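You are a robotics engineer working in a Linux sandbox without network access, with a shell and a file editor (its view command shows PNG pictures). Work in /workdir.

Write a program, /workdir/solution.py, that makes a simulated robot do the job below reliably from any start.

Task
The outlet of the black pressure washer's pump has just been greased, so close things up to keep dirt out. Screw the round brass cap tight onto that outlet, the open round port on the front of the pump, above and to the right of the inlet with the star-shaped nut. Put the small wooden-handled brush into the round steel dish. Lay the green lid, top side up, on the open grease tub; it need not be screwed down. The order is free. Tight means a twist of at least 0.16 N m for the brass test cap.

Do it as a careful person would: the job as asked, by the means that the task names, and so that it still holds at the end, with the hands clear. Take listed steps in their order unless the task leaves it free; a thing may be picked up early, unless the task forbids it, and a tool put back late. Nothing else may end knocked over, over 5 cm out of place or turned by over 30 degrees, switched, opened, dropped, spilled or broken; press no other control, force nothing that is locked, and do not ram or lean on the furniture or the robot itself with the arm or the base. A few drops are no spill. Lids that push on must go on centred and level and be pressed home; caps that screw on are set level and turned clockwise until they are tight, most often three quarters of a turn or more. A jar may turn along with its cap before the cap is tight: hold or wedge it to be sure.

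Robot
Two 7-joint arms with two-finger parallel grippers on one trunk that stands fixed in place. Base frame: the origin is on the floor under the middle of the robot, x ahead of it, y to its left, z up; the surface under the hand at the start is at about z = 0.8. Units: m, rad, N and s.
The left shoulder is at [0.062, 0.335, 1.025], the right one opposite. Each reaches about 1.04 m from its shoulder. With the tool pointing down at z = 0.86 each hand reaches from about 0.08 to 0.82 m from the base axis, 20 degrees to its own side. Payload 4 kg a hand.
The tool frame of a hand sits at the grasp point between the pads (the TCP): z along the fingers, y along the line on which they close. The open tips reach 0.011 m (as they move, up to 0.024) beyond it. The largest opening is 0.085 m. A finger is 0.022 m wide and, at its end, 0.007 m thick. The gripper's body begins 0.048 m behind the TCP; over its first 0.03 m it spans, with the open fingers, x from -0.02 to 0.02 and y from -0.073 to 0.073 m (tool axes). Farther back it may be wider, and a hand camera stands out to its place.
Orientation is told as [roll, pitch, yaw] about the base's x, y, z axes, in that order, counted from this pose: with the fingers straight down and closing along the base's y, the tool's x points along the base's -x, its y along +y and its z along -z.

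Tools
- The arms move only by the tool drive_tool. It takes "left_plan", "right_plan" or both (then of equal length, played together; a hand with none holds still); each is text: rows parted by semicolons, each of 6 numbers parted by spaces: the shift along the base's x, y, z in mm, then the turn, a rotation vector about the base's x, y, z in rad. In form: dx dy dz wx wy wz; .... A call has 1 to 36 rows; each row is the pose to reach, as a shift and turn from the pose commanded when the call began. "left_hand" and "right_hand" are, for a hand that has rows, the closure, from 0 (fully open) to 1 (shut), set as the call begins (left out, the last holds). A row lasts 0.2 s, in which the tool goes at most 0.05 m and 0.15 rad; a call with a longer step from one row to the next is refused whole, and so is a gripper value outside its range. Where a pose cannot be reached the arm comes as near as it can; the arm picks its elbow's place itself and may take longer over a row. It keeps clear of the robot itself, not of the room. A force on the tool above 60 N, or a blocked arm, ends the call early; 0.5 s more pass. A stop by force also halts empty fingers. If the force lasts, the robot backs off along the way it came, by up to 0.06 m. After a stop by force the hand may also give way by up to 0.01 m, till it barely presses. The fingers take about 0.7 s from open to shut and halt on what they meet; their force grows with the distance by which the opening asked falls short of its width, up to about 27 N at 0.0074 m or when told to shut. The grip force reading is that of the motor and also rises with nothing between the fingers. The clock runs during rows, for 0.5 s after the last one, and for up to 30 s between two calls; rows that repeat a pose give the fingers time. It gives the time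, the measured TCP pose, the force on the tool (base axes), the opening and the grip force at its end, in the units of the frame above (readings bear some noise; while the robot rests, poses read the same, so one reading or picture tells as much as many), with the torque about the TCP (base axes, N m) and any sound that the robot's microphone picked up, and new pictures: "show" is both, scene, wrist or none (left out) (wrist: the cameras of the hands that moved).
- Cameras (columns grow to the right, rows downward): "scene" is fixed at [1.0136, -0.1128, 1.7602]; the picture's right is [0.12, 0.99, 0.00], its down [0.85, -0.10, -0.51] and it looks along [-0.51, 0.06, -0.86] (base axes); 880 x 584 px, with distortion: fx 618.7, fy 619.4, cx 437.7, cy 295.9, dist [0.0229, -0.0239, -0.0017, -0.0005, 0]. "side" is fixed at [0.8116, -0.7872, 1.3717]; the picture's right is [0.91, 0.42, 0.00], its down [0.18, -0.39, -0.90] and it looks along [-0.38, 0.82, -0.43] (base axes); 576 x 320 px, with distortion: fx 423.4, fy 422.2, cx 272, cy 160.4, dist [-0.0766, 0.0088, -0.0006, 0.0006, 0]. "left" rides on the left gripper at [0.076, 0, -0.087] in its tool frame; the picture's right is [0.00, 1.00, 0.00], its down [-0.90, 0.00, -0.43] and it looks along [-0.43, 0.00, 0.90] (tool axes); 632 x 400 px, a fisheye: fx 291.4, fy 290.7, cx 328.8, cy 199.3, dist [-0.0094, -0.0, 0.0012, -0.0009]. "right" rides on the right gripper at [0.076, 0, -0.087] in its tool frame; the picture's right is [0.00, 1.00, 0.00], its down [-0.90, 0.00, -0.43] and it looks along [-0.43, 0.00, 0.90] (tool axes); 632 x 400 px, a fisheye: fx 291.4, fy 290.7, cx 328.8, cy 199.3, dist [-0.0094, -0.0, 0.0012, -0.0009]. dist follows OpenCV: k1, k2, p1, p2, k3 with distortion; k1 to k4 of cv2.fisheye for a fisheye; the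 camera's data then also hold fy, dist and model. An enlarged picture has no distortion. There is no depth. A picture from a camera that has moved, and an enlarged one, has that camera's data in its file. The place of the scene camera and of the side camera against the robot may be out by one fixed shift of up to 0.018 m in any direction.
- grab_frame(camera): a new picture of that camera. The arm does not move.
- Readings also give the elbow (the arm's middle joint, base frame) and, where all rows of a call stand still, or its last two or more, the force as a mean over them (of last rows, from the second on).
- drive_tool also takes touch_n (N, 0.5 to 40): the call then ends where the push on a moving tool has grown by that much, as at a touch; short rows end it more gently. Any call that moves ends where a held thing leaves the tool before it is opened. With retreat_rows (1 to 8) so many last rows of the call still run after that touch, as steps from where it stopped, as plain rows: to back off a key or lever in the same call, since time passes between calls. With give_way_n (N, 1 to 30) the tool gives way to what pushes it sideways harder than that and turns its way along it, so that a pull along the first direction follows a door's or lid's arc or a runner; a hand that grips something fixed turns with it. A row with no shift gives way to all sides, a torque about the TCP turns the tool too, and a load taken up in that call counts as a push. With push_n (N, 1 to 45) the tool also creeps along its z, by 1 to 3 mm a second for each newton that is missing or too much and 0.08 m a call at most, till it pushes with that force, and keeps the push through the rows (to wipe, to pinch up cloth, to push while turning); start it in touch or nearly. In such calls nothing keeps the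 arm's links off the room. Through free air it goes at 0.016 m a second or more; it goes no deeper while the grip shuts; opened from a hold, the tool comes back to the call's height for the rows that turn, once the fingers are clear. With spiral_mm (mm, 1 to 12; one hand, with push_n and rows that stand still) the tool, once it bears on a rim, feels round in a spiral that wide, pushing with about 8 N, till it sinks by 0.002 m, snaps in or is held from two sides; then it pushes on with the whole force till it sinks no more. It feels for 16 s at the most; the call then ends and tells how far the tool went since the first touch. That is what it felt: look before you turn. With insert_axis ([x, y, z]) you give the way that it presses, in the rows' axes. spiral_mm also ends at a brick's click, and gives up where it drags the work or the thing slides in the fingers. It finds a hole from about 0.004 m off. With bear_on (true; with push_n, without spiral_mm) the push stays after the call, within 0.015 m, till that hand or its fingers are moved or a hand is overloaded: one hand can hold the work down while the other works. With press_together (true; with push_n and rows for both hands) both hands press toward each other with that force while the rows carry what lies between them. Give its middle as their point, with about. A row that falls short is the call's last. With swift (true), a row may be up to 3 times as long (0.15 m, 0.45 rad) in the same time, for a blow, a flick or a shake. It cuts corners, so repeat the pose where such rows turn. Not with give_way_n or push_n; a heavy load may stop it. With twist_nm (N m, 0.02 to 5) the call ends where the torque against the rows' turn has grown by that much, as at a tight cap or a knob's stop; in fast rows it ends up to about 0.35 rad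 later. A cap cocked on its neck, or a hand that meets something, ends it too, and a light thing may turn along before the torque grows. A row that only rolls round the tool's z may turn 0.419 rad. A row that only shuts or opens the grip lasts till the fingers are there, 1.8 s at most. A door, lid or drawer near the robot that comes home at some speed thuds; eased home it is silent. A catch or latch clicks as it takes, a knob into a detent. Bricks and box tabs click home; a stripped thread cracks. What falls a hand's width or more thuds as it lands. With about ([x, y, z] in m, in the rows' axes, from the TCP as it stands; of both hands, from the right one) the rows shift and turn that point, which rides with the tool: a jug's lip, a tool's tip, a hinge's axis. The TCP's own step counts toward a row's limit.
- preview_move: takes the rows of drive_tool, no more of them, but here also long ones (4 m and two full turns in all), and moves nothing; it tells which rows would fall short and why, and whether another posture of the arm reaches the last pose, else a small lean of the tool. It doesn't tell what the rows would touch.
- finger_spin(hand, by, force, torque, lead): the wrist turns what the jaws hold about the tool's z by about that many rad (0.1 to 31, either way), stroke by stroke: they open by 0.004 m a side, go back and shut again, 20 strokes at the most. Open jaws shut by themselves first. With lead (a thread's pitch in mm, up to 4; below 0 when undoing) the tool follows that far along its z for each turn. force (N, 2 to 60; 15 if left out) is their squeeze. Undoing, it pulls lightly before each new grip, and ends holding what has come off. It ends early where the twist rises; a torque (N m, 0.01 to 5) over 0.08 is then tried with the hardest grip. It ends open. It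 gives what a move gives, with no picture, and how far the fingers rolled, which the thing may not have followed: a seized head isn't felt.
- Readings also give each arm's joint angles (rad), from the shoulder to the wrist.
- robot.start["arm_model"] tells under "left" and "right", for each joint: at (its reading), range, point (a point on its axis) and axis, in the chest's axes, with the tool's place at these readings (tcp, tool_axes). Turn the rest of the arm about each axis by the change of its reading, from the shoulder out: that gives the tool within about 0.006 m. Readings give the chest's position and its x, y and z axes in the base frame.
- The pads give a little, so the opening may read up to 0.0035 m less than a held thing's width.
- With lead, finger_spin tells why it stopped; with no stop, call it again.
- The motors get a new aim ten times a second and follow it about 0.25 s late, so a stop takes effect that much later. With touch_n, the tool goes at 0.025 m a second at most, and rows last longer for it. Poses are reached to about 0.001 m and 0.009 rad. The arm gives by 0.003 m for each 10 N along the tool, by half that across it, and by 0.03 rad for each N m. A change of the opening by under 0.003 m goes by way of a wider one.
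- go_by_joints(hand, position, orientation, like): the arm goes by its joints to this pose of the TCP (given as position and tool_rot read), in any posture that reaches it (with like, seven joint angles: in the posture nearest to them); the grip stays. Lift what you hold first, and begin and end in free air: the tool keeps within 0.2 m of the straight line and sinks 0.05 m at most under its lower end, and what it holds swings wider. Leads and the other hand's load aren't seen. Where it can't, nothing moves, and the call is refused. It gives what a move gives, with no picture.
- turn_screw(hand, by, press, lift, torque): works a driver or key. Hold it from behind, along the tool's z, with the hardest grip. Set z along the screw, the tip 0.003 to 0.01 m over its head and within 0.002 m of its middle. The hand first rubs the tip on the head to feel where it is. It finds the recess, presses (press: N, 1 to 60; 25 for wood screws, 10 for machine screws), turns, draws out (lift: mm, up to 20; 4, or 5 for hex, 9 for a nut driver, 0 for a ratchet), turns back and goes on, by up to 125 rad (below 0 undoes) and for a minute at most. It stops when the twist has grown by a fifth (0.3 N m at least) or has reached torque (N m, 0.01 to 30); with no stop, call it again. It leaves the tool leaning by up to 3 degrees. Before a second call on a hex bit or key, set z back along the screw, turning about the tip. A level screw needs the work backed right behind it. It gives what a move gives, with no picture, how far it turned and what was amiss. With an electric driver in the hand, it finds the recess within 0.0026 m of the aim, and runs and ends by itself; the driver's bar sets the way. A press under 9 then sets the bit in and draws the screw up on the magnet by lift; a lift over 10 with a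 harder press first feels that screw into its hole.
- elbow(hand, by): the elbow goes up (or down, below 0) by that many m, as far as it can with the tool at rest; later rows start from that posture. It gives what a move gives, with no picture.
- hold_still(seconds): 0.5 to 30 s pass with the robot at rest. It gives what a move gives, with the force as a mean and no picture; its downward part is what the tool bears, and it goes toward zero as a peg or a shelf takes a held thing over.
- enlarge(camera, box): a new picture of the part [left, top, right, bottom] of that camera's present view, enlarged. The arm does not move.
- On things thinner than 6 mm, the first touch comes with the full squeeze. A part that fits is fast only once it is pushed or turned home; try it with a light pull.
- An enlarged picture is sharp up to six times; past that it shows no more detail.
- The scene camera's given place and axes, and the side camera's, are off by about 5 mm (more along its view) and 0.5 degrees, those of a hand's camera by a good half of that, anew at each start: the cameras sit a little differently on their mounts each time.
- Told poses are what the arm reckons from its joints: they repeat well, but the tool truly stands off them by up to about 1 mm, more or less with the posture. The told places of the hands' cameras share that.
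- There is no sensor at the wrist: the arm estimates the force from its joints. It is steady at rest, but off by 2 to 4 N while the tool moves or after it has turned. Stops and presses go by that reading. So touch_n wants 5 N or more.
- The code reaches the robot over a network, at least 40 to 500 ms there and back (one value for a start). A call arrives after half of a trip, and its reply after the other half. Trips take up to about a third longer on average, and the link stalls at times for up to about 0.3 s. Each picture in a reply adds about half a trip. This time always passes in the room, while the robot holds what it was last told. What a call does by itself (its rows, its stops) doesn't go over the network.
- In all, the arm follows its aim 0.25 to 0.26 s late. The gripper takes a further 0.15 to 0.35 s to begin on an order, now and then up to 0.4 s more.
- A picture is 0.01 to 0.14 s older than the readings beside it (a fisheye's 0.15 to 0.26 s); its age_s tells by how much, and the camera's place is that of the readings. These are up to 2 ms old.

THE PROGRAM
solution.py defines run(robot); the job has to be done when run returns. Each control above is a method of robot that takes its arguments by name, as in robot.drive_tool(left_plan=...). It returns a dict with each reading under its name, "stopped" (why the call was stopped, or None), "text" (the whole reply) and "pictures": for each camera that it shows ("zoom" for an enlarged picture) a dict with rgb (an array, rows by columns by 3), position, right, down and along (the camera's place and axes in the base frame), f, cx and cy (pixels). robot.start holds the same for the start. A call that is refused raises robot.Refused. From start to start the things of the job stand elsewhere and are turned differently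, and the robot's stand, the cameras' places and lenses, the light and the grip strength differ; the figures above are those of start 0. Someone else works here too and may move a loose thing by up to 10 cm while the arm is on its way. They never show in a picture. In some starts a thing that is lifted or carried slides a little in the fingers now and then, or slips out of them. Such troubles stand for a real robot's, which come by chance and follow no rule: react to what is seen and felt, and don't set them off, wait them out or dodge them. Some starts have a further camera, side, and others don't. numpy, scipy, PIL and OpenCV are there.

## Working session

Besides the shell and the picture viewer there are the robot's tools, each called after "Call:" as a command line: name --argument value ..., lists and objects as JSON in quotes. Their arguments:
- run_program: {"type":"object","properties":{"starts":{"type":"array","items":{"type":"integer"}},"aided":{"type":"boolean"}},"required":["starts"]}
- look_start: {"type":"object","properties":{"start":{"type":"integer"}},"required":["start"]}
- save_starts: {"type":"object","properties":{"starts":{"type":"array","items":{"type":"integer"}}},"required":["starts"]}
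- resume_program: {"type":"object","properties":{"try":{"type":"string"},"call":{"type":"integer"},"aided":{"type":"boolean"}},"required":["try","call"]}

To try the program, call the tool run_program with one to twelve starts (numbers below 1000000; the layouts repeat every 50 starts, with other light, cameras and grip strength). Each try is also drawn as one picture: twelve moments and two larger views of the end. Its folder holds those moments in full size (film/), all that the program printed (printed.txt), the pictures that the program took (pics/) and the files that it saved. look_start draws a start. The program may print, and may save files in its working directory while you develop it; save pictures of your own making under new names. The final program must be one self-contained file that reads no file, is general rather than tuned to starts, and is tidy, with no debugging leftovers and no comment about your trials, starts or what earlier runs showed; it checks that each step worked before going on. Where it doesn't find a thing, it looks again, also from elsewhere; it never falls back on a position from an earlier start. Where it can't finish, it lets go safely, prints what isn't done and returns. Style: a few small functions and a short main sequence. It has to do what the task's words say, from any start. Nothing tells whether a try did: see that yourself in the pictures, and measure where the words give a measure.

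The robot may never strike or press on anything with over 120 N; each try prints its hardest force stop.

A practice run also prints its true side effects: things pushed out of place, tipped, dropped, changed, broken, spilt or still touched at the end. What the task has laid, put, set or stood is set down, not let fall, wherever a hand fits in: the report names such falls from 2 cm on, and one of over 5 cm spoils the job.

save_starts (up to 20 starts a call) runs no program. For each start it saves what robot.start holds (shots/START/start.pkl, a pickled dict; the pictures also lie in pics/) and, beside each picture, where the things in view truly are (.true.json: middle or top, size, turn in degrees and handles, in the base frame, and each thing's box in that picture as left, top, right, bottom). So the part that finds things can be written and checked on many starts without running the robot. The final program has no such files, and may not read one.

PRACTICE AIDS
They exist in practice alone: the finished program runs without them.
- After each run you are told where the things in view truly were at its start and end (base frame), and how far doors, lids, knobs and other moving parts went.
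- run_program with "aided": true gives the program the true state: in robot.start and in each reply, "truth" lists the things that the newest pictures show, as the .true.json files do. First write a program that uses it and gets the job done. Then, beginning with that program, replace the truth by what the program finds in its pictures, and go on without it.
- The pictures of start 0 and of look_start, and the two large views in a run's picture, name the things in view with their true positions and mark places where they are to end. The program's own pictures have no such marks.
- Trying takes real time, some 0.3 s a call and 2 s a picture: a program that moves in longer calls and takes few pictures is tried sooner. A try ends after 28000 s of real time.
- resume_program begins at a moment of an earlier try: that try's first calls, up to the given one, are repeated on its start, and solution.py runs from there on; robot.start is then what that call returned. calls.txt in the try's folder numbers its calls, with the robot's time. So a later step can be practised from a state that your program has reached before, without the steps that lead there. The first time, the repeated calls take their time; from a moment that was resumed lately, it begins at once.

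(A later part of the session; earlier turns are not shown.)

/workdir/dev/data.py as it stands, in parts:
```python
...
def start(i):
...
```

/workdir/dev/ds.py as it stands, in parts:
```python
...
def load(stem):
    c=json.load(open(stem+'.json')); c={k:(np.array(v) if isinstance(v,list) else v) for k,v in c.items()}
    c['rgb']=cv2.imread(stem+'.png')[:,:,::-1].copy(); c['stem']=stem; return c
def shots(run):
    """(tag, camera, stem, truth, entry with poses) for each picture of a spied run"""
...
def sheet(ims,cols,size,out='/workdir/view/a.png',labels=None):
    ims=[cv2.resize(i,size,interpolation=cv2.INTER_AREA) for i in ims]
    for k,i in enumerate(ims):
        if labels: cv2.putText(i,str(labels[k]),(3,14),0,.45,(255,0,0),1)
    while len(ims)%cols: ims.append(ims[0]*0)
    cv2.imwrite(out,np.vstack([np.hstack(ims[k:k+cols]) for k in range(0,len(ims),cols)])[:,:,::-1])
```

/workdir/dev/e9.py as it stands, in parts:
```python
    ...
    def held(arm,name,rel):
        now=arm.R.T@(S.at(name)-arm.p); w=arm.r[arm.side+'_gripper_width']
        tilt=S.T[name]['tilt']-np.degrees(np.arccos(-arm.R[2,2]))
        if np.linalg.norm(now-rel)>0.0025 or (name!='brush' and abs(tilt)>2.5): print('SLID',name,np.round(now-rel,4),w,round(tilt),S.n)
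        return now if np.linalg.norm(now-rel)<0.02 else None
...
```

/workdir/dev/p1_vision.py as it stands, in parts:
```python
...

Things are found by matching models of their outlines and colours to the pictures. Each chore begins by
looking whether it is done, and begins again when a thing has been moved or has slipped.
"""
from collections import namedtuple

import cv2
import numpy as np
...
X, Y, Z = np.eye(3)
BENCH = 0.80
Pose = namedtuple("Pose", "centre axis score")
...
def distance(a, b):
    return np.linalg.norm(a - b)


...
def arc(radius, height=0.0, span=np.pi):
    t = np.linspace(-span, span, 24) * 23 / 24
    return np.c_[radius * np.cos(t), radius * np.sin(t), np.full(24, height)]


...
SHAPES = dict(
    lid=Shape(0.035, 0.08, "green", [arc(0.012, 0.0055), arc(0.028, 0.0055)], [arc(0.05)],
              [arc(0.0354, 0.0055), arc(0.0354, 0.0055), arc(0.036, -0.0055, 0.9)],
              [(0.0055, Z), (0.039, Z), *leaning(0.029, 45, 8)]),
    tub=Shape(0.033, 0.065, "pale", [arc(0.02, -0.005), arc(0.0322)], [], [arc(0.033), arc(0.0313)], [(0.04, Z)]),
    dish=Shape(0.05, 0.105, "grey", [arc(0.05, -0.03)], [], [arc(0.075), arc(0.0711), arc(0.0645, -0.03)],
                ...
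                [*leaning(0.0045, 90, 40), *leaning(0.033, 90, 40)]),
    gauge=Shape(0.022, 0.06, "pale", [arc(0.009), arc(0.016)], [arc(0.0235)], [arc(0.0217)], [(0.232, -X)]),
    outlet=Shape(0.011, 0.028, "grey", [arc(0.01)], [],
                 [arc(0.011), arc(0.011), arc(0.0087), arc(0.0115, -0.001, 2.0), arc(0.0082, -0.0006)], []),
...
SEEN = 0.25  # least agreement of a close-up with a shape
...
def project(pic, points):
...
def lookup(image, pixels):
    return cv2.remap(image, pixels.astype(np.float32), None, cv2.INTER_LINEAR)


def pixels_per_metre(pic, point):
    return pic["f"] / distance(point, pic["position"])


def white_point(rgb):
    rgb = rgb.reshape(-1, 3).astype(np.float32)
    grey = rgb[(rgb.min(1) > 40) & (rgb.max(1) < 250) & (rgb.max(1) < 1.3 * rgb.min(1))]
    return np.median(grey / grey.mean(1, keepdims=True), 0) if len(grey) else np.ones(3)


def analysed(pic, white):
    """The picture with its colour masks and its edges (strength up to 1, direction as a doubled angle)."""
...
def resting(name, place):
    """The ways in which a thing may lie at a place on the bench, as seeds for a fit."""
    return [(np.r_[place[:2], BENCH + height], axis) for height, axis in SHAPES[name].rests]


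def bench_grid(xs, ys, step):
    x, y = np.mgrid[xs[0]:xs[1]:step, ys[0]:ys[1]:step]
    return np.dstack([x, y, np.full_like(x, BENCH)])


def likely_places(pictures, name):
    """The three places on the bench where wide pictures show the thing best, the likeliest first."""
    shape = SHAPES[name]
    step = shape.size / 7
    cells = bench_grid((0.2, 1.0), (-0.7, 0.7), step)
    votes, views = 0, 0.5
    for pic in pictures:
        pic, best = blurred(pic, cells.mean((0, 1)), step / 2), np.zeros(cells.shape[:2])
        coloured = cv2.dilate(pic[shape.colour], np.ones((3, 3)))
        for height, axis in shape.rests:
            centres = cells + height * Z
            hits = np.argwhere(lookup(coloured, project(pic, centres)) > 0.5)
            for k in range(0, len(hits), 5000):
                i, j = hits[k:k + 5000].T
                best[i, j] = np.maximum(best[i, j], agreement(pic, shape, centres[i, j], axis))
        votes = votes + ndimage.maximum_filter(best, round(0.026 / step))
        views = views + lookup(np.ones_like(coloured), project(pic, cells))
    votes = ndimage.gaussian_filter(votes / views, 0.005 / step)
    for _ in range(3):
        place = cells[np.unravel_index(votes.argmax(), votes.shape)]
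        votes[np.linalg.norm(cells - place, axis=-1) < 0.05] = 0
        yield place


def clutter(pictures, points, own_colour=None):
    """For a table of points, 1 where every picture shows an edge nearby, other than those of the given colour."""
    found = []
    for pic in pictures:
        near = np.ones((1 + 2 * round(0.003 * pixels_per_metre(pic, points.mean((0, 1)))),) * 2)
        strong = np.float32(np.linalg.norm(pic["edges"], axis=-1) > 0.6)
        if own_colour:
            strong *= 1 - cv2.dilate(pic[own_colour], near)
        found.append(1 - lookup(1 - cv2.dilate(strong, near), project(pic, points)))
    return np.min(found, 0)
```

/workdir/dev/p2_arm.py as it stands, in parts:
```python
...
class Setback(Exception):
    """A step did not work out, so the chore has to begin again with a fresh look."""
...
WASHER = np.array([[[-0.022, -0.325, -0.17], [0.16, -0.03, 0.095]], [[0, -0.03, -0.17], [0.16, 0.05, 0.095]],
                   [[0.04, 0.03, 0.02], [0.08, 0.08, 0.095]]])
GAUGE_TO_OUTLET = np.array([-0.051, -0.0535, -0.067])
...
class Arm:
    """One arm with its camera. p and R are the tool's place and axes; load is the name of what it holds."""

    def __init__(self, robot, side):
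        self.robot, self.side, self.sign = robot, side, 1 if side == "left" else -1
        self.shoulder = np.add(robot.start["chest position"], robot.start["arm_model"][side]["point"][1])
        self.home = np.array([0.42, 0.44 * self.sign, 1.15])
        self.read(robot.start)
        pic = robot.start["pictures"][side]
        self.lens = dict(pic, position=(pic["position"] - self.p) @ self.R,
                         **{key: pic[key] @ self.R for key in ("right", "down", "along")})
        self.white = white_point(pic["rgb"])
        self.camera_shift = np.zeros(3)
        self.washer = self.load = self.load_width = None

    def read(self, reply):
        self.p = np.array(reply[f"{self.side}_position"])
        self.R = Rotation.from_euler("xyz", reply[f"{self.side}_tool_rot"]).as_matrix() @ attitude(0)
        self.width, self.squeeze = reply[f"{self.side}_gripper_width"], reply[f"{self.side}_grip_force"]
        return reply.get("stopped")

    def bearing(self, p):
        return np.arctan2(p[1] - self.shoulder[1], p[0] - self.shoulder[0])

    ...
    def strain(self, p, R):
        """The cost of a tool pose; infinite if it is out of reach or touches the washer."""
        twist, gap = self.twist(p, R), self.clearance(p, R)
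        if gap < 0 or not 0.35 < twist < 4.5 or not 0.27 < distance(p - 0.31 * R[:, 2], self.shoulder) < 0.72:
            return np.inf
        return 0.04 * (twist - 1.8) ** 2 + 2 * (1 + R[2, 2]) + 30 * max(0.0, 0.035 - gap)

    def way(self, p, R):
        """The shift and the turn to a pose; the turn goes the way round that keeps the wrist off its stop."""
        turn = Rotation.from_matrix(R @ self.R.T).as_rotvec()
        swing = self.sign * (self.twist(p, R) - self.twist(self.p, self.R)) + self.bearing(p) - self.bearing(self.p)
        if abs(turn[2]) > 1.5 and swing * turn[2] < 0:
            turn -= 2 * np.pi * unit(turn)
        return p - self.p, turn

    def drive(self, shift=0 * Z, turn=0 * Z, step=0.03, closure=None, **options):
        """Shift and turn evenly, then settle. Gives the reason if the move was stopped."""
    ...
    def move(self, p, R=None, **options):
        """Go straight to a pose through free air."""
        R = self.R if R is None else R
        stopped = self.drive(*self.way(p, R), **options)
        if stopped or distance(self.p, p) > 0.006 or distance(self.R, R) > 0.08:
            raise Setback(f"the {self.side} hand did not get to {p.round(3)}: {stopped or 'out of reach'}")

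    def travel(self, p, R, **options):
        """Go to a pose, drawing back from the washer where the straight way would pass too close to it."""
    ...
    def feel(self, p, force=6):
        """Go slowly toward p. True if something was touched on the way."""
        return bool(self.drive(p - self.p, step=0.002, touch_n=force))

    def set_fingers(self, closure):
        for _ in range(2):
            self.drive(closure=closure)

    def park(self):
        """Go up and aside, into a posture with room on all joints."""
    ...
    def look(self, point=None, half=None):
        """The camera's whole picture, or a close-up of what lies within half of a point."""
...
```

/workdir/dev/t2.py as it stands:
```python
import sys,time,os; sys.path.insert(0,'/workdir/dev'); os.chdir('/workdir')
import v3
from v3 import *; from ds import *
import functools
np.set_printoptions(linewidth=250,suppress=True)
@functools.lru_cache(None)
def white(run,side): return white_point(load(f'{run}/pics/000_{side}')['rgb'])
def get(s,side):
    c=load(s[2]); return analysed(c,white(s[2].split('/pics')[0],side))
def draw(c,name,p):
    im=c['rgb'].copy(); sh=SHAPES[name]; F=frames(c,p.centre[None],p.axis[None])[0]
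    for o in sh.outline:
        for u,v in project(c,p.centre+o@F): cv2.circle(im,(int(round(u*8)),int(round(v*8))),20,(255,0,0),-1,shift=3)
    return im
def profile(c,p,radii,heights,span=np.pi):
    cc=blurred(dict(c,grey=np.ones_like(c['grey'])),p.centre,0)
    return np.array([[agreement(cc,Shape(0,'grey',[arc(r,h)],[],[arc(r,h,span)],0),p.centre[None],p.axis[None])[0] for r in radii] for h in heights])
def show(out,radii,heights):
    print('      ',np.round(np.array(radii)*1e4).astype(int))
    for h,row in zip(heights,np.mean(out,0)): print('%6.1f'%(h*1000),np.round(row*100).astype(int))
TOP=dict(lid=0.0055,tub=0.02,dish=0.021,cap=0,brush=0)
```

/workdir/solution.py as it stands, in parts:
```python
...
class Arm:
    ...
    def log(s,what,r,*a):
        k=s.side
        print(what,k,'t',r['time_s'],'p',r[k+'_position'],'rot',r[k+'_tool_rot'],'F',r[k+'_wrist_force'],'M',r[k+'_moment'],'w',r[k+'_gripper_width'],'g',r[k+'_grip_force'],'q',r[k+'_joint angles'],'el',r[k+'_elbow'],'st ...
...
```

```bash
cd /workdir/dev; python - <<'E'
s=open('p1_vision.py').read()
a=s.index('def clutter')
s=s[:a]+'''def clutter(pic, points, own_colour=None):
    """For a table of points, 1 where the picture shows an edge nearby, other than those of the given colour."""
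    near = np.ones((1 + 2 * round(0.003 * pixels_per_metre(pic, points.mean((0, 1)))),) * 2)
    strong = np.float32(np.linalg.norm(pic["edges"], axis=-1) > 0.6)
    if own_colour:
        strong *= 1 - cv2.dilate(pic[own_colour], near)
    return 1 - lookup(1 - cv2.dilate(strong, near), project(pic, points))
'''
s=s.replace("from collections import namedtuple\n","from collections import namedtuple\nfrom contextlib import suppress\n")
open('p1_vision.py','w').write(s)
s=open('p2_arm.py').read()
s=s.replace("< 0.72:","< 0.725:").replace("self.washer = self.load = self.load_width = None","self.washer = self.load = self.held = self.load_width = None")
s=s.replace('''p and R are the tool's place and axes; load is the name of what it holds."""''','''p, R: the tool's place and axes; load, held: what it holds, and where in the tool."""''')
s=s.replace('''    def set_fingers(self''','''    def lower(self, p):
        """Lower the load until it bears on something, which is expected at p. True if it does."""
        for _ in range(3):
            before = self.p[2]
            if not self.feel(p - 0.012 * Z):
                return False
            if self.p[2] < p[2] + 0.004 or self.p[2] > before - 0.002:
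                break
        return True

    def set_fingers(self''')
open('p2_arm.py','w').write(s)
E
cat > p3_job.py <<'E'


# ---- Finding things

YAWS = np.arange(24) * np.pi / 12
LEANS = (0.0, -0.44, 0.5)
# Further places to look from: of the left hand, of the right hand, and the lean of both.
LOOKOUTS = [([0.42, 0.25, 1.05], [0.42, -0.1, 1.05], 0.0), ([0.45, 0.4, 1.0], [0.45, -0.2, 1.0], -0.5)]


def easiest(arm, poses, extra=lambda p, R: 0.0):
    """Of some tool poses (p, R), the one of least cost."""
    costs = [cost if np.isinf(cost := arm.strain(*pose)) else cost + extra(*pose) for pose in poses]
    if np.isinf(min(costs)):
        raise Setback(f"the {arm.side} hand has no room at {poses[0][0].round(2)}")
    return poses[np.argmin(costs)]


def close_ups(arm, name, point, count):
    """Pictures of a point on the bench from different sides, and the tool's axes at each."""
    half, pictures, sides = SHAPES[name].view, [], []
    attitudes = [attitude(yaw, lean) for yaw in YAWS for lean in LEANS]
    poses = [(point - R[:, 2] * max(half - 0.01, BENCH + 0.09 - point[2]), R) for R in attitudes]
    for _ in range(count):
        p, R = easiest(arm, poses, lambda p, R: sum(max(0, R[:, 0] @ old[:, 0] - 0.1) for old in sides))
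        arm.travel(p, R, closure=0)
        pictures.append(arm.look(point, half))
        sides.append(arm.R)
    return pictures, sides


class Workshop:
    """The arms, and what has been seen so far."""

    def __init__(self, robot):
        self.robot = robot
        self.arms = self.left, self.right = Arm(robot, "left"), Arm(robot, "right")
        self.whites = {camera: white_point(pic["rgb"]) for camera, pic in robot.start["pictures"].items()}
        pictures = [analysed(pic, self.whites[camera]) for camera, pic in robot.start["pictures"].items()]
        self.places = {name: next(likely_places(pictures, name)) for name in ("lid", "tub", "dish", "brush", "cap")}
        self.outlet, self.close_ups, self.tight = None, [], False

    def use(self, arm):
        """Get the other arm out of this one's way."""
        (self.left if arm is self.right else self.right).park()
        return arm

    def fixed_views(self):
        return [analysed(self.robot.grab_frame(camera=camera)["pictures"][camera], white)
                for camera, white in self.whites.items() if camera not in ("left", "right")]

    def guesses(self, name):
        """Places to look for a thing: where it was last, then what all cameras suggest, then views from elsewhere."""
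        if name in self.places:
            yield self.places[name]
        for arm in self.arms:
            arm.park()
        fixed = self.fixed_views()
        yield from likely_places(fixed + [arm.look() for arm in self.arms], name)
        for *places, lean in LOOKOUTS:
            pictures = list(fixed)
            for arm, place in zip(self.arms, np.array(places)):
                self.use(arm).travel(place, attitude(arm.bearing(place) + 0.6 * arm.sign, lean))
                pictures.append(arm.look())
            yield from likely_places(pictures, name)

    def find(self, name, favourite):
        """A thing's pose, and the arm that measured it: the favourite, unless the thing is too far for it."""
        for place in self.guesses(name):
            arm = min(self.arms, key=lambda arm: distance(arm.shoulder, place))
            arm = favourite if distance(favourite.shoulder[:2], place[:2]) < 0.69 else arm
            seeds = resting(name, place)
            with suppress(Setback):
                self.close_ups, _ = close_ups(self.use(arm), name, seeds[0][0], 2)
                pose = fit(self.close_ups, name, seeds, [0.025, 0.025, 0.008], 0.2 * (len(seeds) > 1))
                if pose.score > SEEN:
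                    self.places[name] = pose.centre
                    return pose, arm
        self.places.pop(name, None)
        raise Setback(f"the {name} was not found")

    def calibrate(self, arm, name):
        """Find how far a camera sits off its told place, by seeing a round thing from three sides."""
        for place in self.guesses(name):
            seed = resting(name, place)[0]
            with suppress(Setback):
                pictures, sides = close_ups(self.use(arm), name, seed[0], 3)
                poses = [fit([pic], name, [seed], [0.03, 0.03, 0.015]) for pic in pictures]
                model = np.vstack([np.c_[R, X, Y] for R in sides])
                offsets = np.concatenate([pose.centre - seed[0] for pose in poses])
                solution = np.linalg.lstsq(model, offsets, rcond=None)[0]
                if min(pose.score for pose in poses) > SEEN and abs(model @ solution - offsets).max() < 0.003:
                    arm.camera_shift += solution[:3]
                    self.places[name] = seed[0] + [*solution[3:], 0]
                    return
        raise Setback(f"the {name} was not found")

    def find_washer(self):
        """Place the washer and its outlet roughly, by the dial of its gauge."""
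        arm, pictures = self.use(self.right), []
        arm.park()
        for y in (-0.2, -0.05, 0.1, -0.35):
            arm.travel(np.array([0.45, y, 1.05]), attitude(-0.4 + y, -0.85))
            pictures.append(arm.look())
            for place in likely_places(pictures, "gauge") if len(pictures) > 1 else []:
                gauge = fit(pictures, "gauge", resting("gauge", place), [0.03, 0.03, 0.01])
                if gauge.score > SEEN:
                    self.outlet = gauge.centre + GAUGE_TO_OUTLET
                    self.left.washer = self.right.washer = self.outlet + WASHER
                    return
        raise Setback("the pump was not found")

    def clear_spot(self, arm):
        """A bare place on the bench before the washer, which both arms reach."""
        cells = bench_grid(self.outlet[0] + [-0.45, -0.1], (-0.35, 0.35), 0.005)
        pictures = self.fixed_views() + [other.look() for other in self.arms if other is not arm]
        busy = ndimage.gaussian_filter(np.mean([clutter(pic, cells) for pic in pictures], 0), 10)
        busy += sum(np.linalg.norm((cells - place)[..., :2], axis=-1) < 0.13
                    for name, place in self.places.items() if name in ("tub", "dish"))
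        busy += 0.2 * np.linalg.norm(cells - arm.p, axis=-1)
        allowed = (abs(cells[..., 0] - self.outlet[0] + 0.27) < 0.08) & (abs(cells[..., 1]) < 0.16)
        return cells[allowed][busy[allowed].argmin()]


# ---- Picking up and setting down

# closure: of the fingers before the grasp; depth: of the thing's middle beyond the TCP; tips: reach of the
# shut fingers beyond the TCP; radius, half: of the thing as a cylinder; slope: of its axis from upright, at rest.
Grip = namedtuple("Grip", "closure depth tips radius half slope")
GRIPS = dict(lid=Grip(0.0, 0.0125, 0.016, 0.036, 0.0055, 0.0),
             cap=Grip(0.42, 0.018, 0.0237, 0.015, 0.0095, 0.0),
             brush=Grip(0.68, 0.0215, 0.0237, 0.0045, 0.07, np.pi / 2))
TIPPING = (-0.44, 0.87)  # the leans that keep the hand and its camera off the bench
CARRY = BENCH + 0.085


def lean_for(axis, slope=0.0):
    """The lean of the tool at which an axis, given in the tool's frame, slopes that much from upright."""
    upright = np.arctan2(axis[0], -axis[2])
    return upright - np.sign(upright) * slope


def grasp_cost(shop, name, pose, p, R):
    """Prefer grasps with bare bench under the fingers, from which the thing can be set the right way up."""
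    grip = GRIPS[name]
    inner = 0.0425 * (1 - grip.closure)
    x, y, z = np.mgrid[-0.014:0.015:0.007, inner:inner + 0.017:0.004, -0.02:0.021:0.02].reshape(3, -1)
    fingers = p + np.array([np.c_[x, y, z], np.c_[x, -y, z]]) @ R.T
    blocked = np.min([clutter(pic, fingers, SHAPES[name].colour) for pic in shop.close_ups], 0).mean()
    axis = pose.axis @ R
    best = attitude(0, np.clip(lean_for(axis, grip.slope), *TIPPING)) @ axis
    return 12 * blocked + abs(np.arccos(np.clip(best[2], -1, 1)) - grip.slope)


def pick(shop, arm, name, pose):
    """Take a thing from above, after a last look whether it is still there, and lift it."""
    grip, yaws, poses = GRIPS[name], YAWS, []
    if abs(pose.axis[2]) < 0.95:
        yaws = np.arctan2(pose.axis[1], pose.axis[0]) + np.arange(0, 2 * np.pi, np.pi / (2 if name == "cap" else 1))
    for R in (attitude(yaw, lean) for yaw in yaws for lean in LEANS):
        p = pose.centre - grip.depth * R[:, 2]
        p[2] = max(p[2], BENCH + 0.002 - grip.tips * R[2, 2] + 0.011 * abs(R[2, 0]))
        poses.append((p, R))
    p, R = easiest(arm, poses, lambda p, R: grasp_cost(shop, name, pose, p, R))
    shop.use(arm).travel(np.r_[p[:2], max(CARRY, p[2] + 0.04)], R, closure=grip.closure)
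    if arm.feel(p):
        raise Setback(f"the fingers touched something on their way to the {name}")
    now = fit([arm.look(pose.centre, SHAPES[name].view)], name, [pose[:2]], [0.005, 0.005, 0.001])
    if now.score < SEEN or distance(now.centre, pose.centre) > 0.006:
        raise Setback(f"the {name} has been moved")
    arm.set_fingers(1)
    if arm.width < grip.radius:
        raise Setback(f"the fingers missed the {name}")
    arm.load, arm.load_width = name, arm.width
    arm.held = Pose((pose.centre - arm.p) @ arm.R * [1, 0, 1], pose.axis @ arm.R, pose.score)
    del shop.places[name]
    arm.move(np.r_[p[:2], max(CARRY, p[2] + 0.04)], step=0.02)


def look_at_load(arm):
    """Measure where the held thing sits in the fingers now."""
    centre, axis = arm.p + arm.R @ arm.held.centre, arm.R @ arm.held.axis
    seeds = [(centre + slide * arm.R[:, 2], axis) for slide in np.arange(-0.04, 0.011, 0.005)]
    pose = fit([arm.look(centre, 0.8 * SHAPES[arm.load].view)], arm.load, seeds, 0.005, 0.2)
    if pose.score < SEEN:
        raise Setback(f"the {arm.load} is not seen in the fingers")
    arm.held = Pose((pose.centre - arm.p) @ arm.R, pose.axis @ arm.R, pose.score)


def pose_for(arm, centre, lean):
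    """The easiest tool pose of that lean that brings the held thing's middle to a point."""
    attitudes = [attitude(yaw, lean) for yaw in YAWS]
    poses = [(centre - R @ arm.held.centre, R) for R in attitudes]
    return easiest(arm, poses, lambda p, R: 0.1 * distance(R, arm.R))


def release(shop, arm):
    shop.places[arm.load] = arm.p + arm.R @ arm.held.centre
    closure, arm.load = GRIPS[arm.load].closure, None
    arm.set_fingers(closure)


def set_down(shop, arm):
    """Set the held thing on a bare part of the bench, tipped toward the right way up."""
    grip = GRIPS[arm.load]
    lean = np.clip(lean_for(arm.held.axis, grip.slope), *TIPPING)
    up = abs((attitude(0, lean) @ arm.held.axis)[2])
    height = grip.half * up + grip.radius * np.sqrt(max(0, 1 - up * up))
    p, R = pose_for(arm, shop.clear_spot(arm) + height * Z, lean)
    arm.travel(p + 0.06 * Z, R)
    arm.lower(p)
    release(shop, arm)
    arm.move(arm.p + 0.07 * Z)


def fetch(shop, name, pose, finder, owner):
    """Get a thing into its owner's hand, fit for use. False if it first had to be set down elsewhere."""
    pick(shop, finder, name, pose)
    if finder is owner and abs(np.arccos(-owner.held.axis[2]) - GRIPS[name].slope) < 0.35:
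        return True
    set_down(shop, finder)
    return False


# ---- The chores. Each gives True if it finds its work done; otherwise it takes the work a stage further.

LID_SEAT = BENCH + 0.0385  # height of the lid's middle when its skirt is down over the tub's rim
FACING = attitude(np.pi, np.pi / 2)  # the fingers point at the outlet, with the camera above them


def measure_below(shop, arm, name):
    """With a thing in the hand, go beside its destination and measure that once more."""
    place = shop.places[name]
    attitudes = [attitude(yaw) for yaw in YAWS]
    poses = [(np.r_[place[:2], CARRY] - 0.065 * R[:, 0], R) for R in attitudes]
    arm.travel(*easiest(arm, poses, lambda p, R: 0.1 * distance(R, arm.R) + 2 * distance(p, arm.p)))
    pose = fit([arm.look(place, SHAPES[name].view)], name, resting(name, place), [0.02, 0.02, 0.002])
    if pose.score < SEEN:
        raise Setback(f"the {name} has been moved")
    shop.places[name] = pose.centre
    return pose.centre


def cover_tub(shop):
    lid, finder = shop.find("lid", shop.left)
    covers = distance(lid.centre[:2], shop.places.get("tub", lid.centre)[:2]) < 0.025
    if abs(lid.centre[2] - LID_SEAT) < 0.003 and lid.axis[2] > 0.997:
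        return True
    if not fetch(shop, "lid", lid, finder, shop.left):
        return False
    arm = shop.left
    seat = np.r_[measure_below(shop, arm, "tub")[:2], LID_SEAT]
    for height in (0.025, 0.013):
        look_at_load(arm)
        R = attitude(np.arctan2(-arm.R[0, 1], arm.R[1, 1]), lean_for(arm.held.axis))
        arm.move(seat + height * Z - R @ arm.held.centre, R)
    arm.lower(seat - R @ arm.held.centre)
    release(shop, arm)
    arm.move(arm.p + 0.06 * Z)
    return False


def stow_brush(shop):
    brush, finder = shop.find("brush", shop.right)
    dish, arm = shop.find("dish", shop.right) if False else (None, shop.right)
    if distance(brush.centre[:2], shop.places["dish"][:2]) < 0.025 and brush.centre[2] < BENCH + 0.04:
        return True
    if not fetch(shop, "brush", brush, finder, arm):
        return False
    middle = np.r_[measure_below(shop, arm, "dish")[:2], BENCH + 0.031]
    R = attitude(np.arctan2(-arm.R[0, 1], arm.R[1, 1]), lean_for(arm.held.axis, np.radians(103)))
    p = middle - 0.009 * (R @ arm.held.axis) * [1, 1, 0] - R @ arm.held.centre
    arm.move(p + 0.04 * Z, R)
    arm.lower(p)
    release(shop, arm)
    arm.move(arm.p + 0.06 * Z)
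    return False


def look_at_outlet(shop):
    """The pose of the cap if it sits on the outlet; otherwise None, and the outlet is measured."""
    arm = shop.use(shop.right)
    for offset in ([-0.05, 0, 0], [-0.08, 0.02, 0], [-0.06, -0.02, -0.02]):
        arm.travel(shop.outlet + offset, FACING, closure=0)
        pictures = [arm.look(shop.outlet, 0.035)]
        cap, outlet = (fit(pictures, name, [(shop.outlet, -X)], 0.012) for name in ("cap", "outlet"))
        if cap.score > SEEN:
            return cap
        if outlet.score > SEEN:
            shop.outlet, shop.tight = outlet.centre, False
            return None
    raise Setback("the outlet was not found")


def start_thread(shop, arm):
    """Set the held cap on the outlet and turn it until it withstands a light pull."""
    arm.travel(shop.outlet - 0.046 * X, FACING)
    for _ in range(3):
        look_at_load(arm)
        R = attitude(np.pi, np.pi / 2 + lean_for(arm.held.axis))
        arm.move(shop.outlet - 0.014 * X - R @ arm.held.centre, R, step=0.01)
        arm.drive(push_n=10, spiral_mm=4, insert_axis=X.tolist())
        arm.drive(turn=2 * X, push_n=10, about=(arm.R @ arm.held.centre).tolist())
        if arm.feel(arm.p - 0.012 * X, force=18):
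            release(shop, arm)
            arm.move(arm.p - 0.04 * X)
            return
        arm.move(arm.p - 0.015 * X)
        arm.move(shop.outlet - 0.046 * X, FACING)
    raise Setback("the cap did not take the thread")


def tighten(shop, arm, cap):
    arm.set_fingers(GRIPS["cap"].closure)
    arm.move(np.r_[cap.centre[0] - GRIPS["cap"].depth, shop.outlet[1:]], FACING, step=0.01)
    for _ in range(3):
        stopped = arm.read(shop.robot.finger_spin(hand=arm.side, by=20, force=15, torque=0.3, lead=1.5))
        if stopped:
            shop.tight = "torque" in stopped
            break
    arm.move(arm.p - 0.04 * X, closure=GRIPS["cap"].closure)


def cap_outlet(shop):
    arm, cap = shop.right, look_at_outlet(shop)
    if cap and shop.tight and cap.centre[0] > shop.outlet[0]:
        return True
    if cap:
        tighten(shop, arm, cap)
    elif fetch(shop, "cap", *shop.find("cap", arm), arm):
        start_thread(shop, arm)
    return False


# ---- Main sequence

def recover(shop):
    """Set down what is still held, and lift the hands off their work."""
    for arm in shop.arms:
        with suppress(Setback, shop.robot.Refused):
            if arm.load:
                set_down(shop, arm)
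        if not arm.load and distance(arm.p, arm.home) > 0.01:
            arm.drive(-0.05 * arm.R[:, 2])
            arm.set_fingers(0)


def persist(shop, chore):
    """Work at a chore until it is seen to be done, or the attempts are used up."""
    for _ in range(10):
        try:
            if chore(shop):
                return True
        except (Setback, shop.robot.Refused) as setback:
            print(f"{chore.__name__}: {setback}")
            recover(shop)
    return False


def get_ready(shop):
    if shop.outlet is None:
        shop.find_washer()
    shop.calibrate(shop.right, "dish")
    shop.calibrate(shop.left, "lid")
    return True


def run(robot):
    shop = Workshop(robot)
    done = dict.fromkeys([cover_tub, stow_brush, cap_outlet], False)
    if persist(shop, get_ready):
        for chore in [*done, *done]:
            done[chore] = persist(shop, chore)
    for arm in shop.arms:
        arm.park()
    undone = [chore.__name__ for chore in done if not done[chore]]
    print(f"Not done: {', '.join(undone)}" if undone else "All done.")
E
cat > spy.py <<'E'

# ---------------------------------------------------------------- dev only
import pickle, time, sys
NAMES={'lid of the grease tub':'lid','tub of silicone grease':'tub','steel parts dish':'dish','small grease brush':'brush','brass test cap':'cap','pressure washer':'washer'}
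LOG=[]
def note(*a): LOG.append('%3d '%(SPY.n-1)+' '.join(str(x) for x in a))
class Spy:
    def __init__(s,robot):
        s._r=robot; s.start=robot.start; s.Refused=robot.Refused; s.log=[]; s.T={}; s.tag=''; s.n=0; s.hook=None; s._note('start',{},robot.start)
    def _note(s,name,kw,r):
        t={NAMES[x['name']]:x for x in r.get('truth',[]) if x['name'] in NAMES}
        s.T.update(t); f=sys._getframe(2); st=[]
        while f and f.f_code.co_name!='run': st.append(f.f_code.co_name); f=f.f_back
        s.tag='/'.join(x for x in st[::-1] if x not in('persist','drive','g','<listcomp>'))
        s.log.append(dict(n=s.n,call=name,tag=s.tag,kw={k:v for k,v in kw.items() if 'plan' not in k},truth=t,pics=list(r.get('pictures') or {}),**{k:v for k,v in r.items() if k not in('pictures','truth','arm_model')}))
        s.n+=1
        if r.get('stopped'): LOG.append('%3d stop %s: %s'%(s.n-1,s.tag,r['stopped'][:110]))
    def __getattr__(s,name):
        f=getattr(s._r,name)
        def g(**kw):
            r=f(**kw); s._note(name,kw,r)
            return s.hook(name,kw,r) if s.hook else r
        return g
    def at(s,name):
        if name in('outlet','gauge'): return s.at('washer')+[-.074,.1235,.036]-(GAUGE_TO_OUTLET if name=='gauge' else 0)
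        return np.array(s.T[name]['centre'])+[0,0,dict(tub=.02,dish=.021).get(name,0)]
_fit=fit
def fit(pictures,name,seeds,reach,tilt=0.0):
    p=_fit(pictures,name,seeds,reach,tilt)
    try: e=np.round((p.centre-SPY.at(name))*1000,1).tolist(); t=SPY.T.get(name,{}).get('tilt')
    except KeyError: e=t=None
    note('fit',sys._getframe(1).f_code.co_name,name,'%.2f'%p.score,p.centre.round(4).tolist(),'tilt %.1f'%np.degrees(np.arccos(np.clip(p.axis[2],-1,1))),'| err',e,'true tilt',t)
    return p
_print=print
def print(*a): note('PRINT',*a); _print(*a)
_run=run
def run(robot):
    global SPY
    SPY=Spy(robot); SPY.hook=globals().get('HOOK')
    try: _run(SPY)
    finally:
        pickle.dump(SPY.log,open('log.pkl','wb')); open('notes.txt','w').write('\n'.join(LOG)+'\n')
E
cat > mk.sh <<'E'
#!/bin/sh
# mk.sh [extra dev files]: builds solution.py
cd /workdir/dev; cat p1_vision.py p2_arm.py p3_job.py "$@" > ../solution.py; python -m pyflakes ../solution.py 2>/dev/null; python -m py_compile ../solution.py
E
chmod +x mk.sh; ./mk.sh spy.py
```

```text
(no output)
```

Call:
run_program --starts '[3,22]' --aided true

```text
start 3: the program ran to its end; ended at 358 s after 144 calls; force stops 0; side effects: none; picture: runs/016_start3/film.png
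truly, at the start (base frame, m): small grease brush middle [0.586, -0.135, 0.804], turned 82.0 degrees; parts dish top [0.459, -0.19, 0.814], turned 172.0 degrees; pressure washer middle [0.824, -0.125, 0.929], turned -90.0 degrees; lid of the grease tub middle [0.444, 0.291, 0.805], turned -179.0 degrees; tub of silicone grease middle [0.513, 0.072, 0.82], turned -127.0 degrees; steel parts dish middle [0.459, -0.19, 0.821], turned 172.0 degrees; brass test cap middle [0.47, -0.02, 0.809], turned -90.0 degrees
truly, at the end (base frame, m): small grease brush middle [0.586, -0.135, 0.804], turned 82.0 degrees; parts dish top [0.459, -0.19, 0.814], turned 172.0 degrees; pressure washer middle [0.824, -0.125, 0.929], turned -90.0 degrees; lid of the grease tub middle [0.444, 0.291, 0.805], turned -179.0 degrees; tub of silicone grease middle [0.513, 0.072, 0.82], turned -127.0 degrees; steel parts dish middle [0.459, -0.19, 0.821], turned 172.0 degrees; hose nipple for the inlet middle [0.585, 0.23, 0.821], turned -90.0 degrees; cotton-tipped drying swab middle [0.65, -0.525, 0.804], turned -90.0 degrees; washer switch middle [0.734, -0.222, 0.929], turned to 0.0 degrees (shut 0.0, open 90.0); blue rag middle [0.692, 0.396, 0.804], its own corners [[0.555, 0.496, 0.803], [0.596, 0.26, 0.804], [0.829, 0.301, 0.803], [0.793, 0.53, 0.803]], 100% lying open
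truly, parts that move: washer switch turns from 0 (shut) to 90 (open) degrees: 0 at the start, 0 to 0 on the way, 0 at the end; washer hood turns from 0 (shut) to 100 (open) degrees: -0 at the start, -0 to -0 on the way, -0 at the end; upper middle drawer of the work bench slides from 0 (shut) to 360 (open) mm: 0 at the start, 0 to 0 on the way, 0 at the end; motor fan turns from 0 (shut) to 360 (open) degrees: 0 at the start, 0 to 0 on the way, 0 at the end; inlet swivel nut turns from 0 (shut) to 360 (open) degrees: -0 at the start, -0 to -0 on the way, -0 at the end; pressure knob turns from 0 (shut) to 270 (open) degrees: 0 at the start, 0 to 0 on the way, 0 at the end; gauge needle turns from 0 (shut) to 270 (open) degrees: -0 at the start, -0 to -0 on the way, -0 at the end; upper right drawer of the work bench slides from 0 (shut) to 360 (open) mm: 0 at the start, 0 to 0 on the way, 0 at the end
get_ready: the pump was not found
get_ready: the pump was not found
get_ready: the pump was not found
get_ready: the pump was not found
get_ready: the pump was not found
get_ready: the pump was not found
get_ready: the pump was not found
get_ready: the pump was not found
get_ready: the pump was not found
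get_ready: the pump was not found
Not done: cover_tub, stow_brush, cap_outlet

start 22: the program crashed; ended at 137 s after 69 calls; force stops 0; side effects: none; picture: runs/016_start22/film.png
truly, at the start (base frame, m): small grease brush middle [0.536, -0.235, 0.804], turned 82.0 degrees; parts dish top [0.385, -0.508, 0.814], turned 59.0 degrees; pressure washer middle [0.774, -0.225, 0.929], turned -90.0 degrees; lid of the grease tub middle [0.415, 0.109, 0.805], turned 125.0 degrees; tub of silicone grease middle [0.506, -0.004, 0.82], turned -100.0 degrees; washer switch middle [0.684, -0.322, 0.929], turned to 0.0 degrees (shut 0.0, open 90.0); brass test cap middle [0.42, -0.12, 0.809], turned -90.0 degrees; washer hood middle [0.76, -0.245, 1.023], turned to -0.0 degrees (shut 0.0, open 100.0); hose nipple for the inlet middle [0.535, 0.13, 0.821], turned -90.0 degrees; steel parts dish middle [0.385, -0.508, 0.821], turned 59.0 degrees
truly, at the end (base frame, m): small grease brush middle [0.536, -0.235, 0.804], turned 82.0 degrees; parts dish top [0.385, -0.508, 0.814], turned 59.0 degrees; pressure washer middle [0.774, -0.225, 0.929], turned -90.0 degrees; lid of the grease tub middle [0.415, 0.109, 0.805], turned 125.0 degrees; tub of silicone grease middle [0.506, -0.004, 0.82], turned -100.0 degrees; brass test cap middle [0.42, -0.12, 0.809], turned -90.0 degrees; upper middle drawer of the work bench middle [0.409, -0.15, 0.686], slid to 0.0 (shut 0.0, open 0.36); hose nipple for the inlet middle [0.535, 0.13, 0.821], turned -90.0 degrees; blue rag middle [0.642, 0.296, 0.804], its own corners [[0.505, 0.396, 0.803], [0.546, 0.16, 0.804], [0.779, 0.201, 0.803], [0.743, 0.43, 0.803]], 100% lying open
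truly, parts that move: washer switch turns from 0 (shut) to 90 (open) degrees: 0 at the start, 0 to 0 on the way, 0 at the end; washer hood turns from 0 (shut) to 100 (open) degrees: -0 at the start, -0 to -0 on the way, -0 at the end; motor fan turns from 0 (shut) to 360 (open) degrees: 0 at the start, 0 to 0 on the way, 0 at the end; inlet swivel nut turns from 0 (shut) to 360 (open) degrees: -0 at the start, -0 to -0 on the way, -0 at the end; pressure knob turns from 0 (shut) to 270 (open) degrees: 0 at the start, 0 to 0 on the way, 0 at the end; upper middle drawer of the work bench slides from 0 (shut) to 360 (open) mm: 0 at the start, 0 to 0 on the way, 0 at the end; gauge needle turns from 0 (shut) to 270 (open) degrees: -0 at the start, -0 to -0 on the way, -0 at the end; release sleeve of the hose coupler slides from 0 (shut) to 5 (open) mm: -0 at the start, -0 to -0 on the way, -0 at the end
get_ready: the pump was not found
get_ready: the pump was not found
get_ready: the right hand did not get to [ 0.208 -0.05   1.05 ]: out of reach
get_ready: the right hand did not get to [ 0.208 -0.05   1.05 ]: out of reach
get_ready: the right hand did not get to [ 0.208 -0.05   1.05 ]: out of reach
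get_ready: the right hand did not get to [ 0.208 -0.05   1.05 ]: out of reach
get_ready: the right hand did not get to [ 0.208 -0.05   1.05 ]: out of reach
get_ready: the right hand did not get to [ 0.208 -0.05   1.05 ]: out of reach
get_ready: the right hand did not get to [ 0.208 -0.05   1.05 ]: out of reach
get_ready: the right hand did not get to [ 0.208 -0.05   1.05 ]: out of reach
Traceback (most recent call last):
  File "solution.py", line 769, in run
    try: _run(SPY)
         ~~~~^^^^^
  File "solution.py", line 727, in run
    arm.park()
    ~~~~~~~~^^
  File "solution.py", line 338, in park
    self.travel(self.home - 0.01 * Z, attitude(self.bearing(self.home) + 0.7 * self.sign))
    ~~~~~~~~~~~^^^^^^^^^^^^^^^^^^^^^^^^^^^^^^^^^^^^^^^^^^^^^^^^^^^^^^^^^^^^^^^^^^^^^^^^^^^
  File "solution.py", line 310, in travel
    self.move(np.minimum(self.p, clear))
    ~~~~~~~~~^^^^^^^^^^^^^^^^^^^^^^^^^^^
  File "solution.py", line 301, in move
    raise Setback(f"the {self.side} hand did not get to {p.round(3)}: {stopped or 'out of reach'}")
<run_path>.Setback: the right hand did not get to [ 0.208 -0.05   1.05 ]: out of reach
```

```bash
cd /workdir; head -14 runs/016_start3/notes.txt; echo; grep -v '0\.[01][0-9] \[' runs/016_start22/notes.txt | head; head -8 runs/016_start22/notes.txt; cd dev; python - <<'E'
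from ds import *
ims=[]
for r in ('/workdir/runs/016_start3','/workdir/runs/016_start22'):
    S=[s for s in shots(r) if 'find_washer' in s[0]][:4]
    ims+=[load(s[2])['rgb'] for s in S]
sheet(ims,4,(474,300))
E
```

```text
  8 fit find_washer gauge 0.21 [0.4259, -0.2105, 1.0602] tilt 90.0 | err [-375.1, -262.5, 28.2] true tilt None
  8 fit find_washer gauge 0.19 [0.3333, -0.2426, 0.9829] tilt 90.0 | err [-467.7, -294.6, -49.1] true tilt None
  8 fit find_washer gauge 0.11 [0.2878, 0.1383, 1.0381] tilt 90.0 | err [-513.2, 86.3, 6.1] true tilt None
 10 fit find_washer gauge 0.08 [0.4072, -0.0568, 1.0378] tilt 90.0 | err [-393.8, -108.8, 5.8] true tilt None
 10 fit find_washer gauge 0.08 [0.2878, 0.1384, 1.0381] tilt 90.0 | err [-513.2, 86.4, 6.1] true tilt None
 10 fit find_washer gauge 0.10 [0.2761, 0.2329, 1.0445] tilt 90.0 | err [-524.9, 180.9, 12.5] true tilt None
 12 fit find_washer gauge 0.05 [0.2808, 0.1425, 1.03] tilt 90.0 | err [-520.2, 90.5, -2.0] true tilt None
 12 fit find_washer gauge 0.10 [0.241, 0.3388, 1.0553] tilt 90.0 | err [-560.0, 286.8, 23.3] true tilt None
 12 fit find_washer gauge 0.06 [0.2331, 0.3387, 1.0182] tilt 90.0 | err [-567.9, 286.7, -13.8] true tilt None
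 12 PRINT get_ready: the pump was not found
 22 fit find_washer gauge 0.21 [0.4219, -0.1967, 1.0607] tilt 90.0 | err [-379.1, -248.7, 28.7] true tilt None
 22 fit find_washer gauge 0.15 [0.342, -0.2104, 1.0142] tilt 90.0 | err [-459.0, -262.4, -17.8] true tilt None
 22 fit find_washer gauge 0.09 [0.2871, 0.1325, 1.0323] tilt 90.0 | err [-513.9, 80.5, 0.3] true tilt None
 24 fit find_washer gauge 0.08 [0.4073, -0.0567, 1.0374] tilt 90.0 | err [-393.7, -108.7, 5.4] true tilt None

 12 PRINT get_ready: the pump was not found
 26 PRINT get_ready: the pump was not found
 36 fit find_washer gauge 0.30 [0.4212, -0.2259, 1.0632] tilt 90.0 | err [-329.8, -177.9, 31.2] true tilt None
 37 PRINT get_ready: the right hand did not get to [ 0.208 -0.05   1.05 ]: out of reach
 41 PRINT get_ready: the right hand did not get to [ 0.208 -0.05   1.05 ]: out of reach
 45 PRINT get_ready: the right hand did not get to [ 0.208 -0.05   1.05 ]: out of reach
 49 PRINT get_ready: the right hand did not get to [ 0.208 -0.05   1.05 ]: out of reach
 53 PRINT get_ready: the right hand did not get to [ 0.208 -0.05   1.05 ]: out of reach
 57 PRINT get_ready: the right hand did not get to [ 0.208 -0.05   1.05 ]: out of reach
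 61 PRINT get_ready: the right hand did not get to [ 0.208 -0.05   1.05 ]: out of reach
  8 fit find_washer gauge 0.14 [0.4121, -0.1987, 1.0412] tilt 90.0 | err [-338.9, -150.7, 9.2] true tilt None
  8 fit find_washer gauge 0.18 [0.2199, 0.3599, 1.0467] tilt 90.0 | err [-531.1, 407.9, 14.7] true tilt None
  8 fit find_washer gauge 0.18 [0.22, 0.3597, 1.0466] tilt 90.0 | err [-531.0, 407.7, 14.6] true tilt None
 10 fit find_washer gauge 0.13 [0.2197, 0.3606, 1.0467] tilt 90.0 | err [-531.3, 408.6, 14.7] true tilt None
 10 fit find_washer gauge 0.17 [0.2563, 0.2579, 1.0407] tilt 90.0 | err [-494.7, 305.9, 8.7] true tilt None
 10 fit find_washer gauge 0.18 [0.4167, -0.1076, 1.0627] tilt 90.0 | err [-334.3, -59.6, 30.7] true tilt None
 12 fit find_washer gauge 0.11 [0.2178, 0.3693, 1.0478] tilt 90.0 | err [-533.2, 417.3, 15.8] true tilt None
 12 fit find_washer gauge 0.13 [0.2565, 0.2575, 1.0406] tilt 90.0 | err [-494.5, 305.5, 8.6] true tilt None
```

View /workdir/view/a.png

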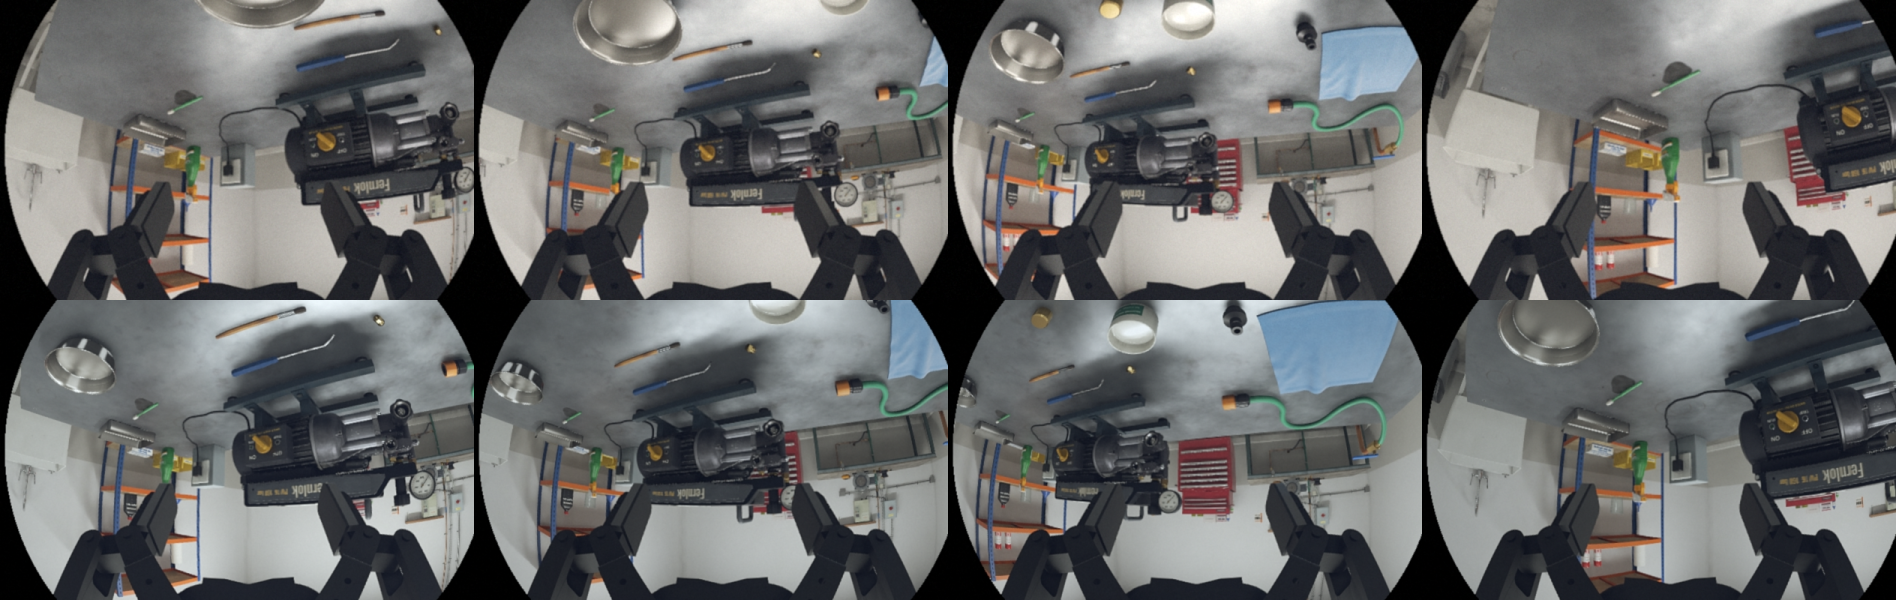

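```bash
cd /workdir/dev; python - <<'E'
s=open('p1_vision.py').read()
s=s.replace('''        for height, axis in shape.rests:
            centres = cells + height * Z
            hits = np.argwhere(lookup(coloured, project(pic, centres)) > 0.5)
''','''        for height, axis in shape.rests:
            centres = cells + height * Z
            pixels, ahead = project(pic, centres), (centres - pic["position"]) @ pic["along"] > 0.15
            hits = np.argwhere(ahead * lookup(coloured, pixels) > 0.5)
''').replace("views = views + lookup(np.ones_like(coloured), project(pic, cells))","views = views + ahead * lookup(np.ones_like(coloured), pixels)")
s=s.replace("[arc(0.0217)], [(0.232, -X)]),","[arc(0.0217)],\n                [(height, -X) for height in (0.232, 0.224, 0.228, 0.236, 0.24)]),")
open('p1_vision.py','w').write(s)
s=open('t2.py').read().replace("import v3\nfrom v3 import *;","import p1_vision as v3\nfrom p1_vision import *;").replace("lid=0.0055","lid=0")
open('t2.py','w').write(s)
E
cat > t12.py <<'E'
from t2 import *
for r in sorted(glob.glob('runs/01[26]*')):
    S=[s for s in shots(r) if ('find_washer' in s[0] or s[0]=='pump')][:3]
    if len(S)<2: continue
    C=[get(s,'right') for s in S]; G=np.array(S[0][3]['washer']['centre'])+[-.074,.1235,.036]+[.051,.0535,.067]
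    o=[]
    for place in likely_places(C,'gauge'):
        p=fit(C,'gauge',resting('gauge',place),[.03,.03,.004]); o.append('%.2f %s %s'%(p.score,((place-G)[:2]*1000).round(),((p.centre-G)*1000).round()))
    print(r[5:],*o,sep=' | ')
E
OMP_NUM_THREADS=1 python t12.py
```

```text
012_start2 | 0.16 [-303. -337.] [-303. -334.    9.] | 0.14 [-312. -497.] [-304. -527.  -33.] | 0.10 [-284. -189.] [-242. -194.   -5.]
012_start3 | 0.16 [-334. -183.] [-323. -196.    0.] | 0.12 [-356. -504.] [-357. -489.  -12.] | 0.19 [-359. -347.] [-383. -374.  -20.]
012_start4 | 0.18 [-303. -287.] [-289. -321.    9.] | 0.47 [5. 2.] [3. 2. 1.] | 0.47 [-45.  -4.] [3. 2. 1.]
012_start5 | 0.11 [-359. -447.] [-364. -428.  -16.] | 0.09 [-337. -133.] [-320. -153.   -5.] | 0.11 [-334. -281.] [-312. -295.   11.]
012_start6 | 0.16 [-306. -293.] [-300. -292.   10.] | 0.45 [-1. -1.] [11. -0. -1.] | 0.45 [49.  2.] [12. -0. -1.]
012_start7 | 0.19 [-409. -300.] [-294. -602.    3.] | 0.12 [-384. -133.] [-373. -146.   -1.] | 0.13 [-409. -444.] [-387. -478.   22.]
012_start8 | 0.29 [-10.   1.] [-2. -1. -1.] | 0.14 [-359. -398.] [-350. -429.  -29.] | 0.14 [-337.  -94.] [-365.  -46.    0.]
012_start9 | 0.14 [-406. -397.] [-415. -362.  -10.] | 0.22 [-409. -256.] [-432. -274.   24.] | 0.29 [-16.  -1.] [ 2. -3. -2.]
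016_start22 | 0.39 [-4. -1.] [ 0. -4. -1.] | 0.11 [-406. -291.] [ -412. -1046.   -78.] | 0.10 [-334.  -64.] [-338.  -48.    8.]
016_start3 | 0.31 [-51.   2.] [-7.  0.  1.] | 0.10 [-456. -391.] [-445. -882.    6.] | 0.31 [-1. -1.] [-7.  0.  1.]
```

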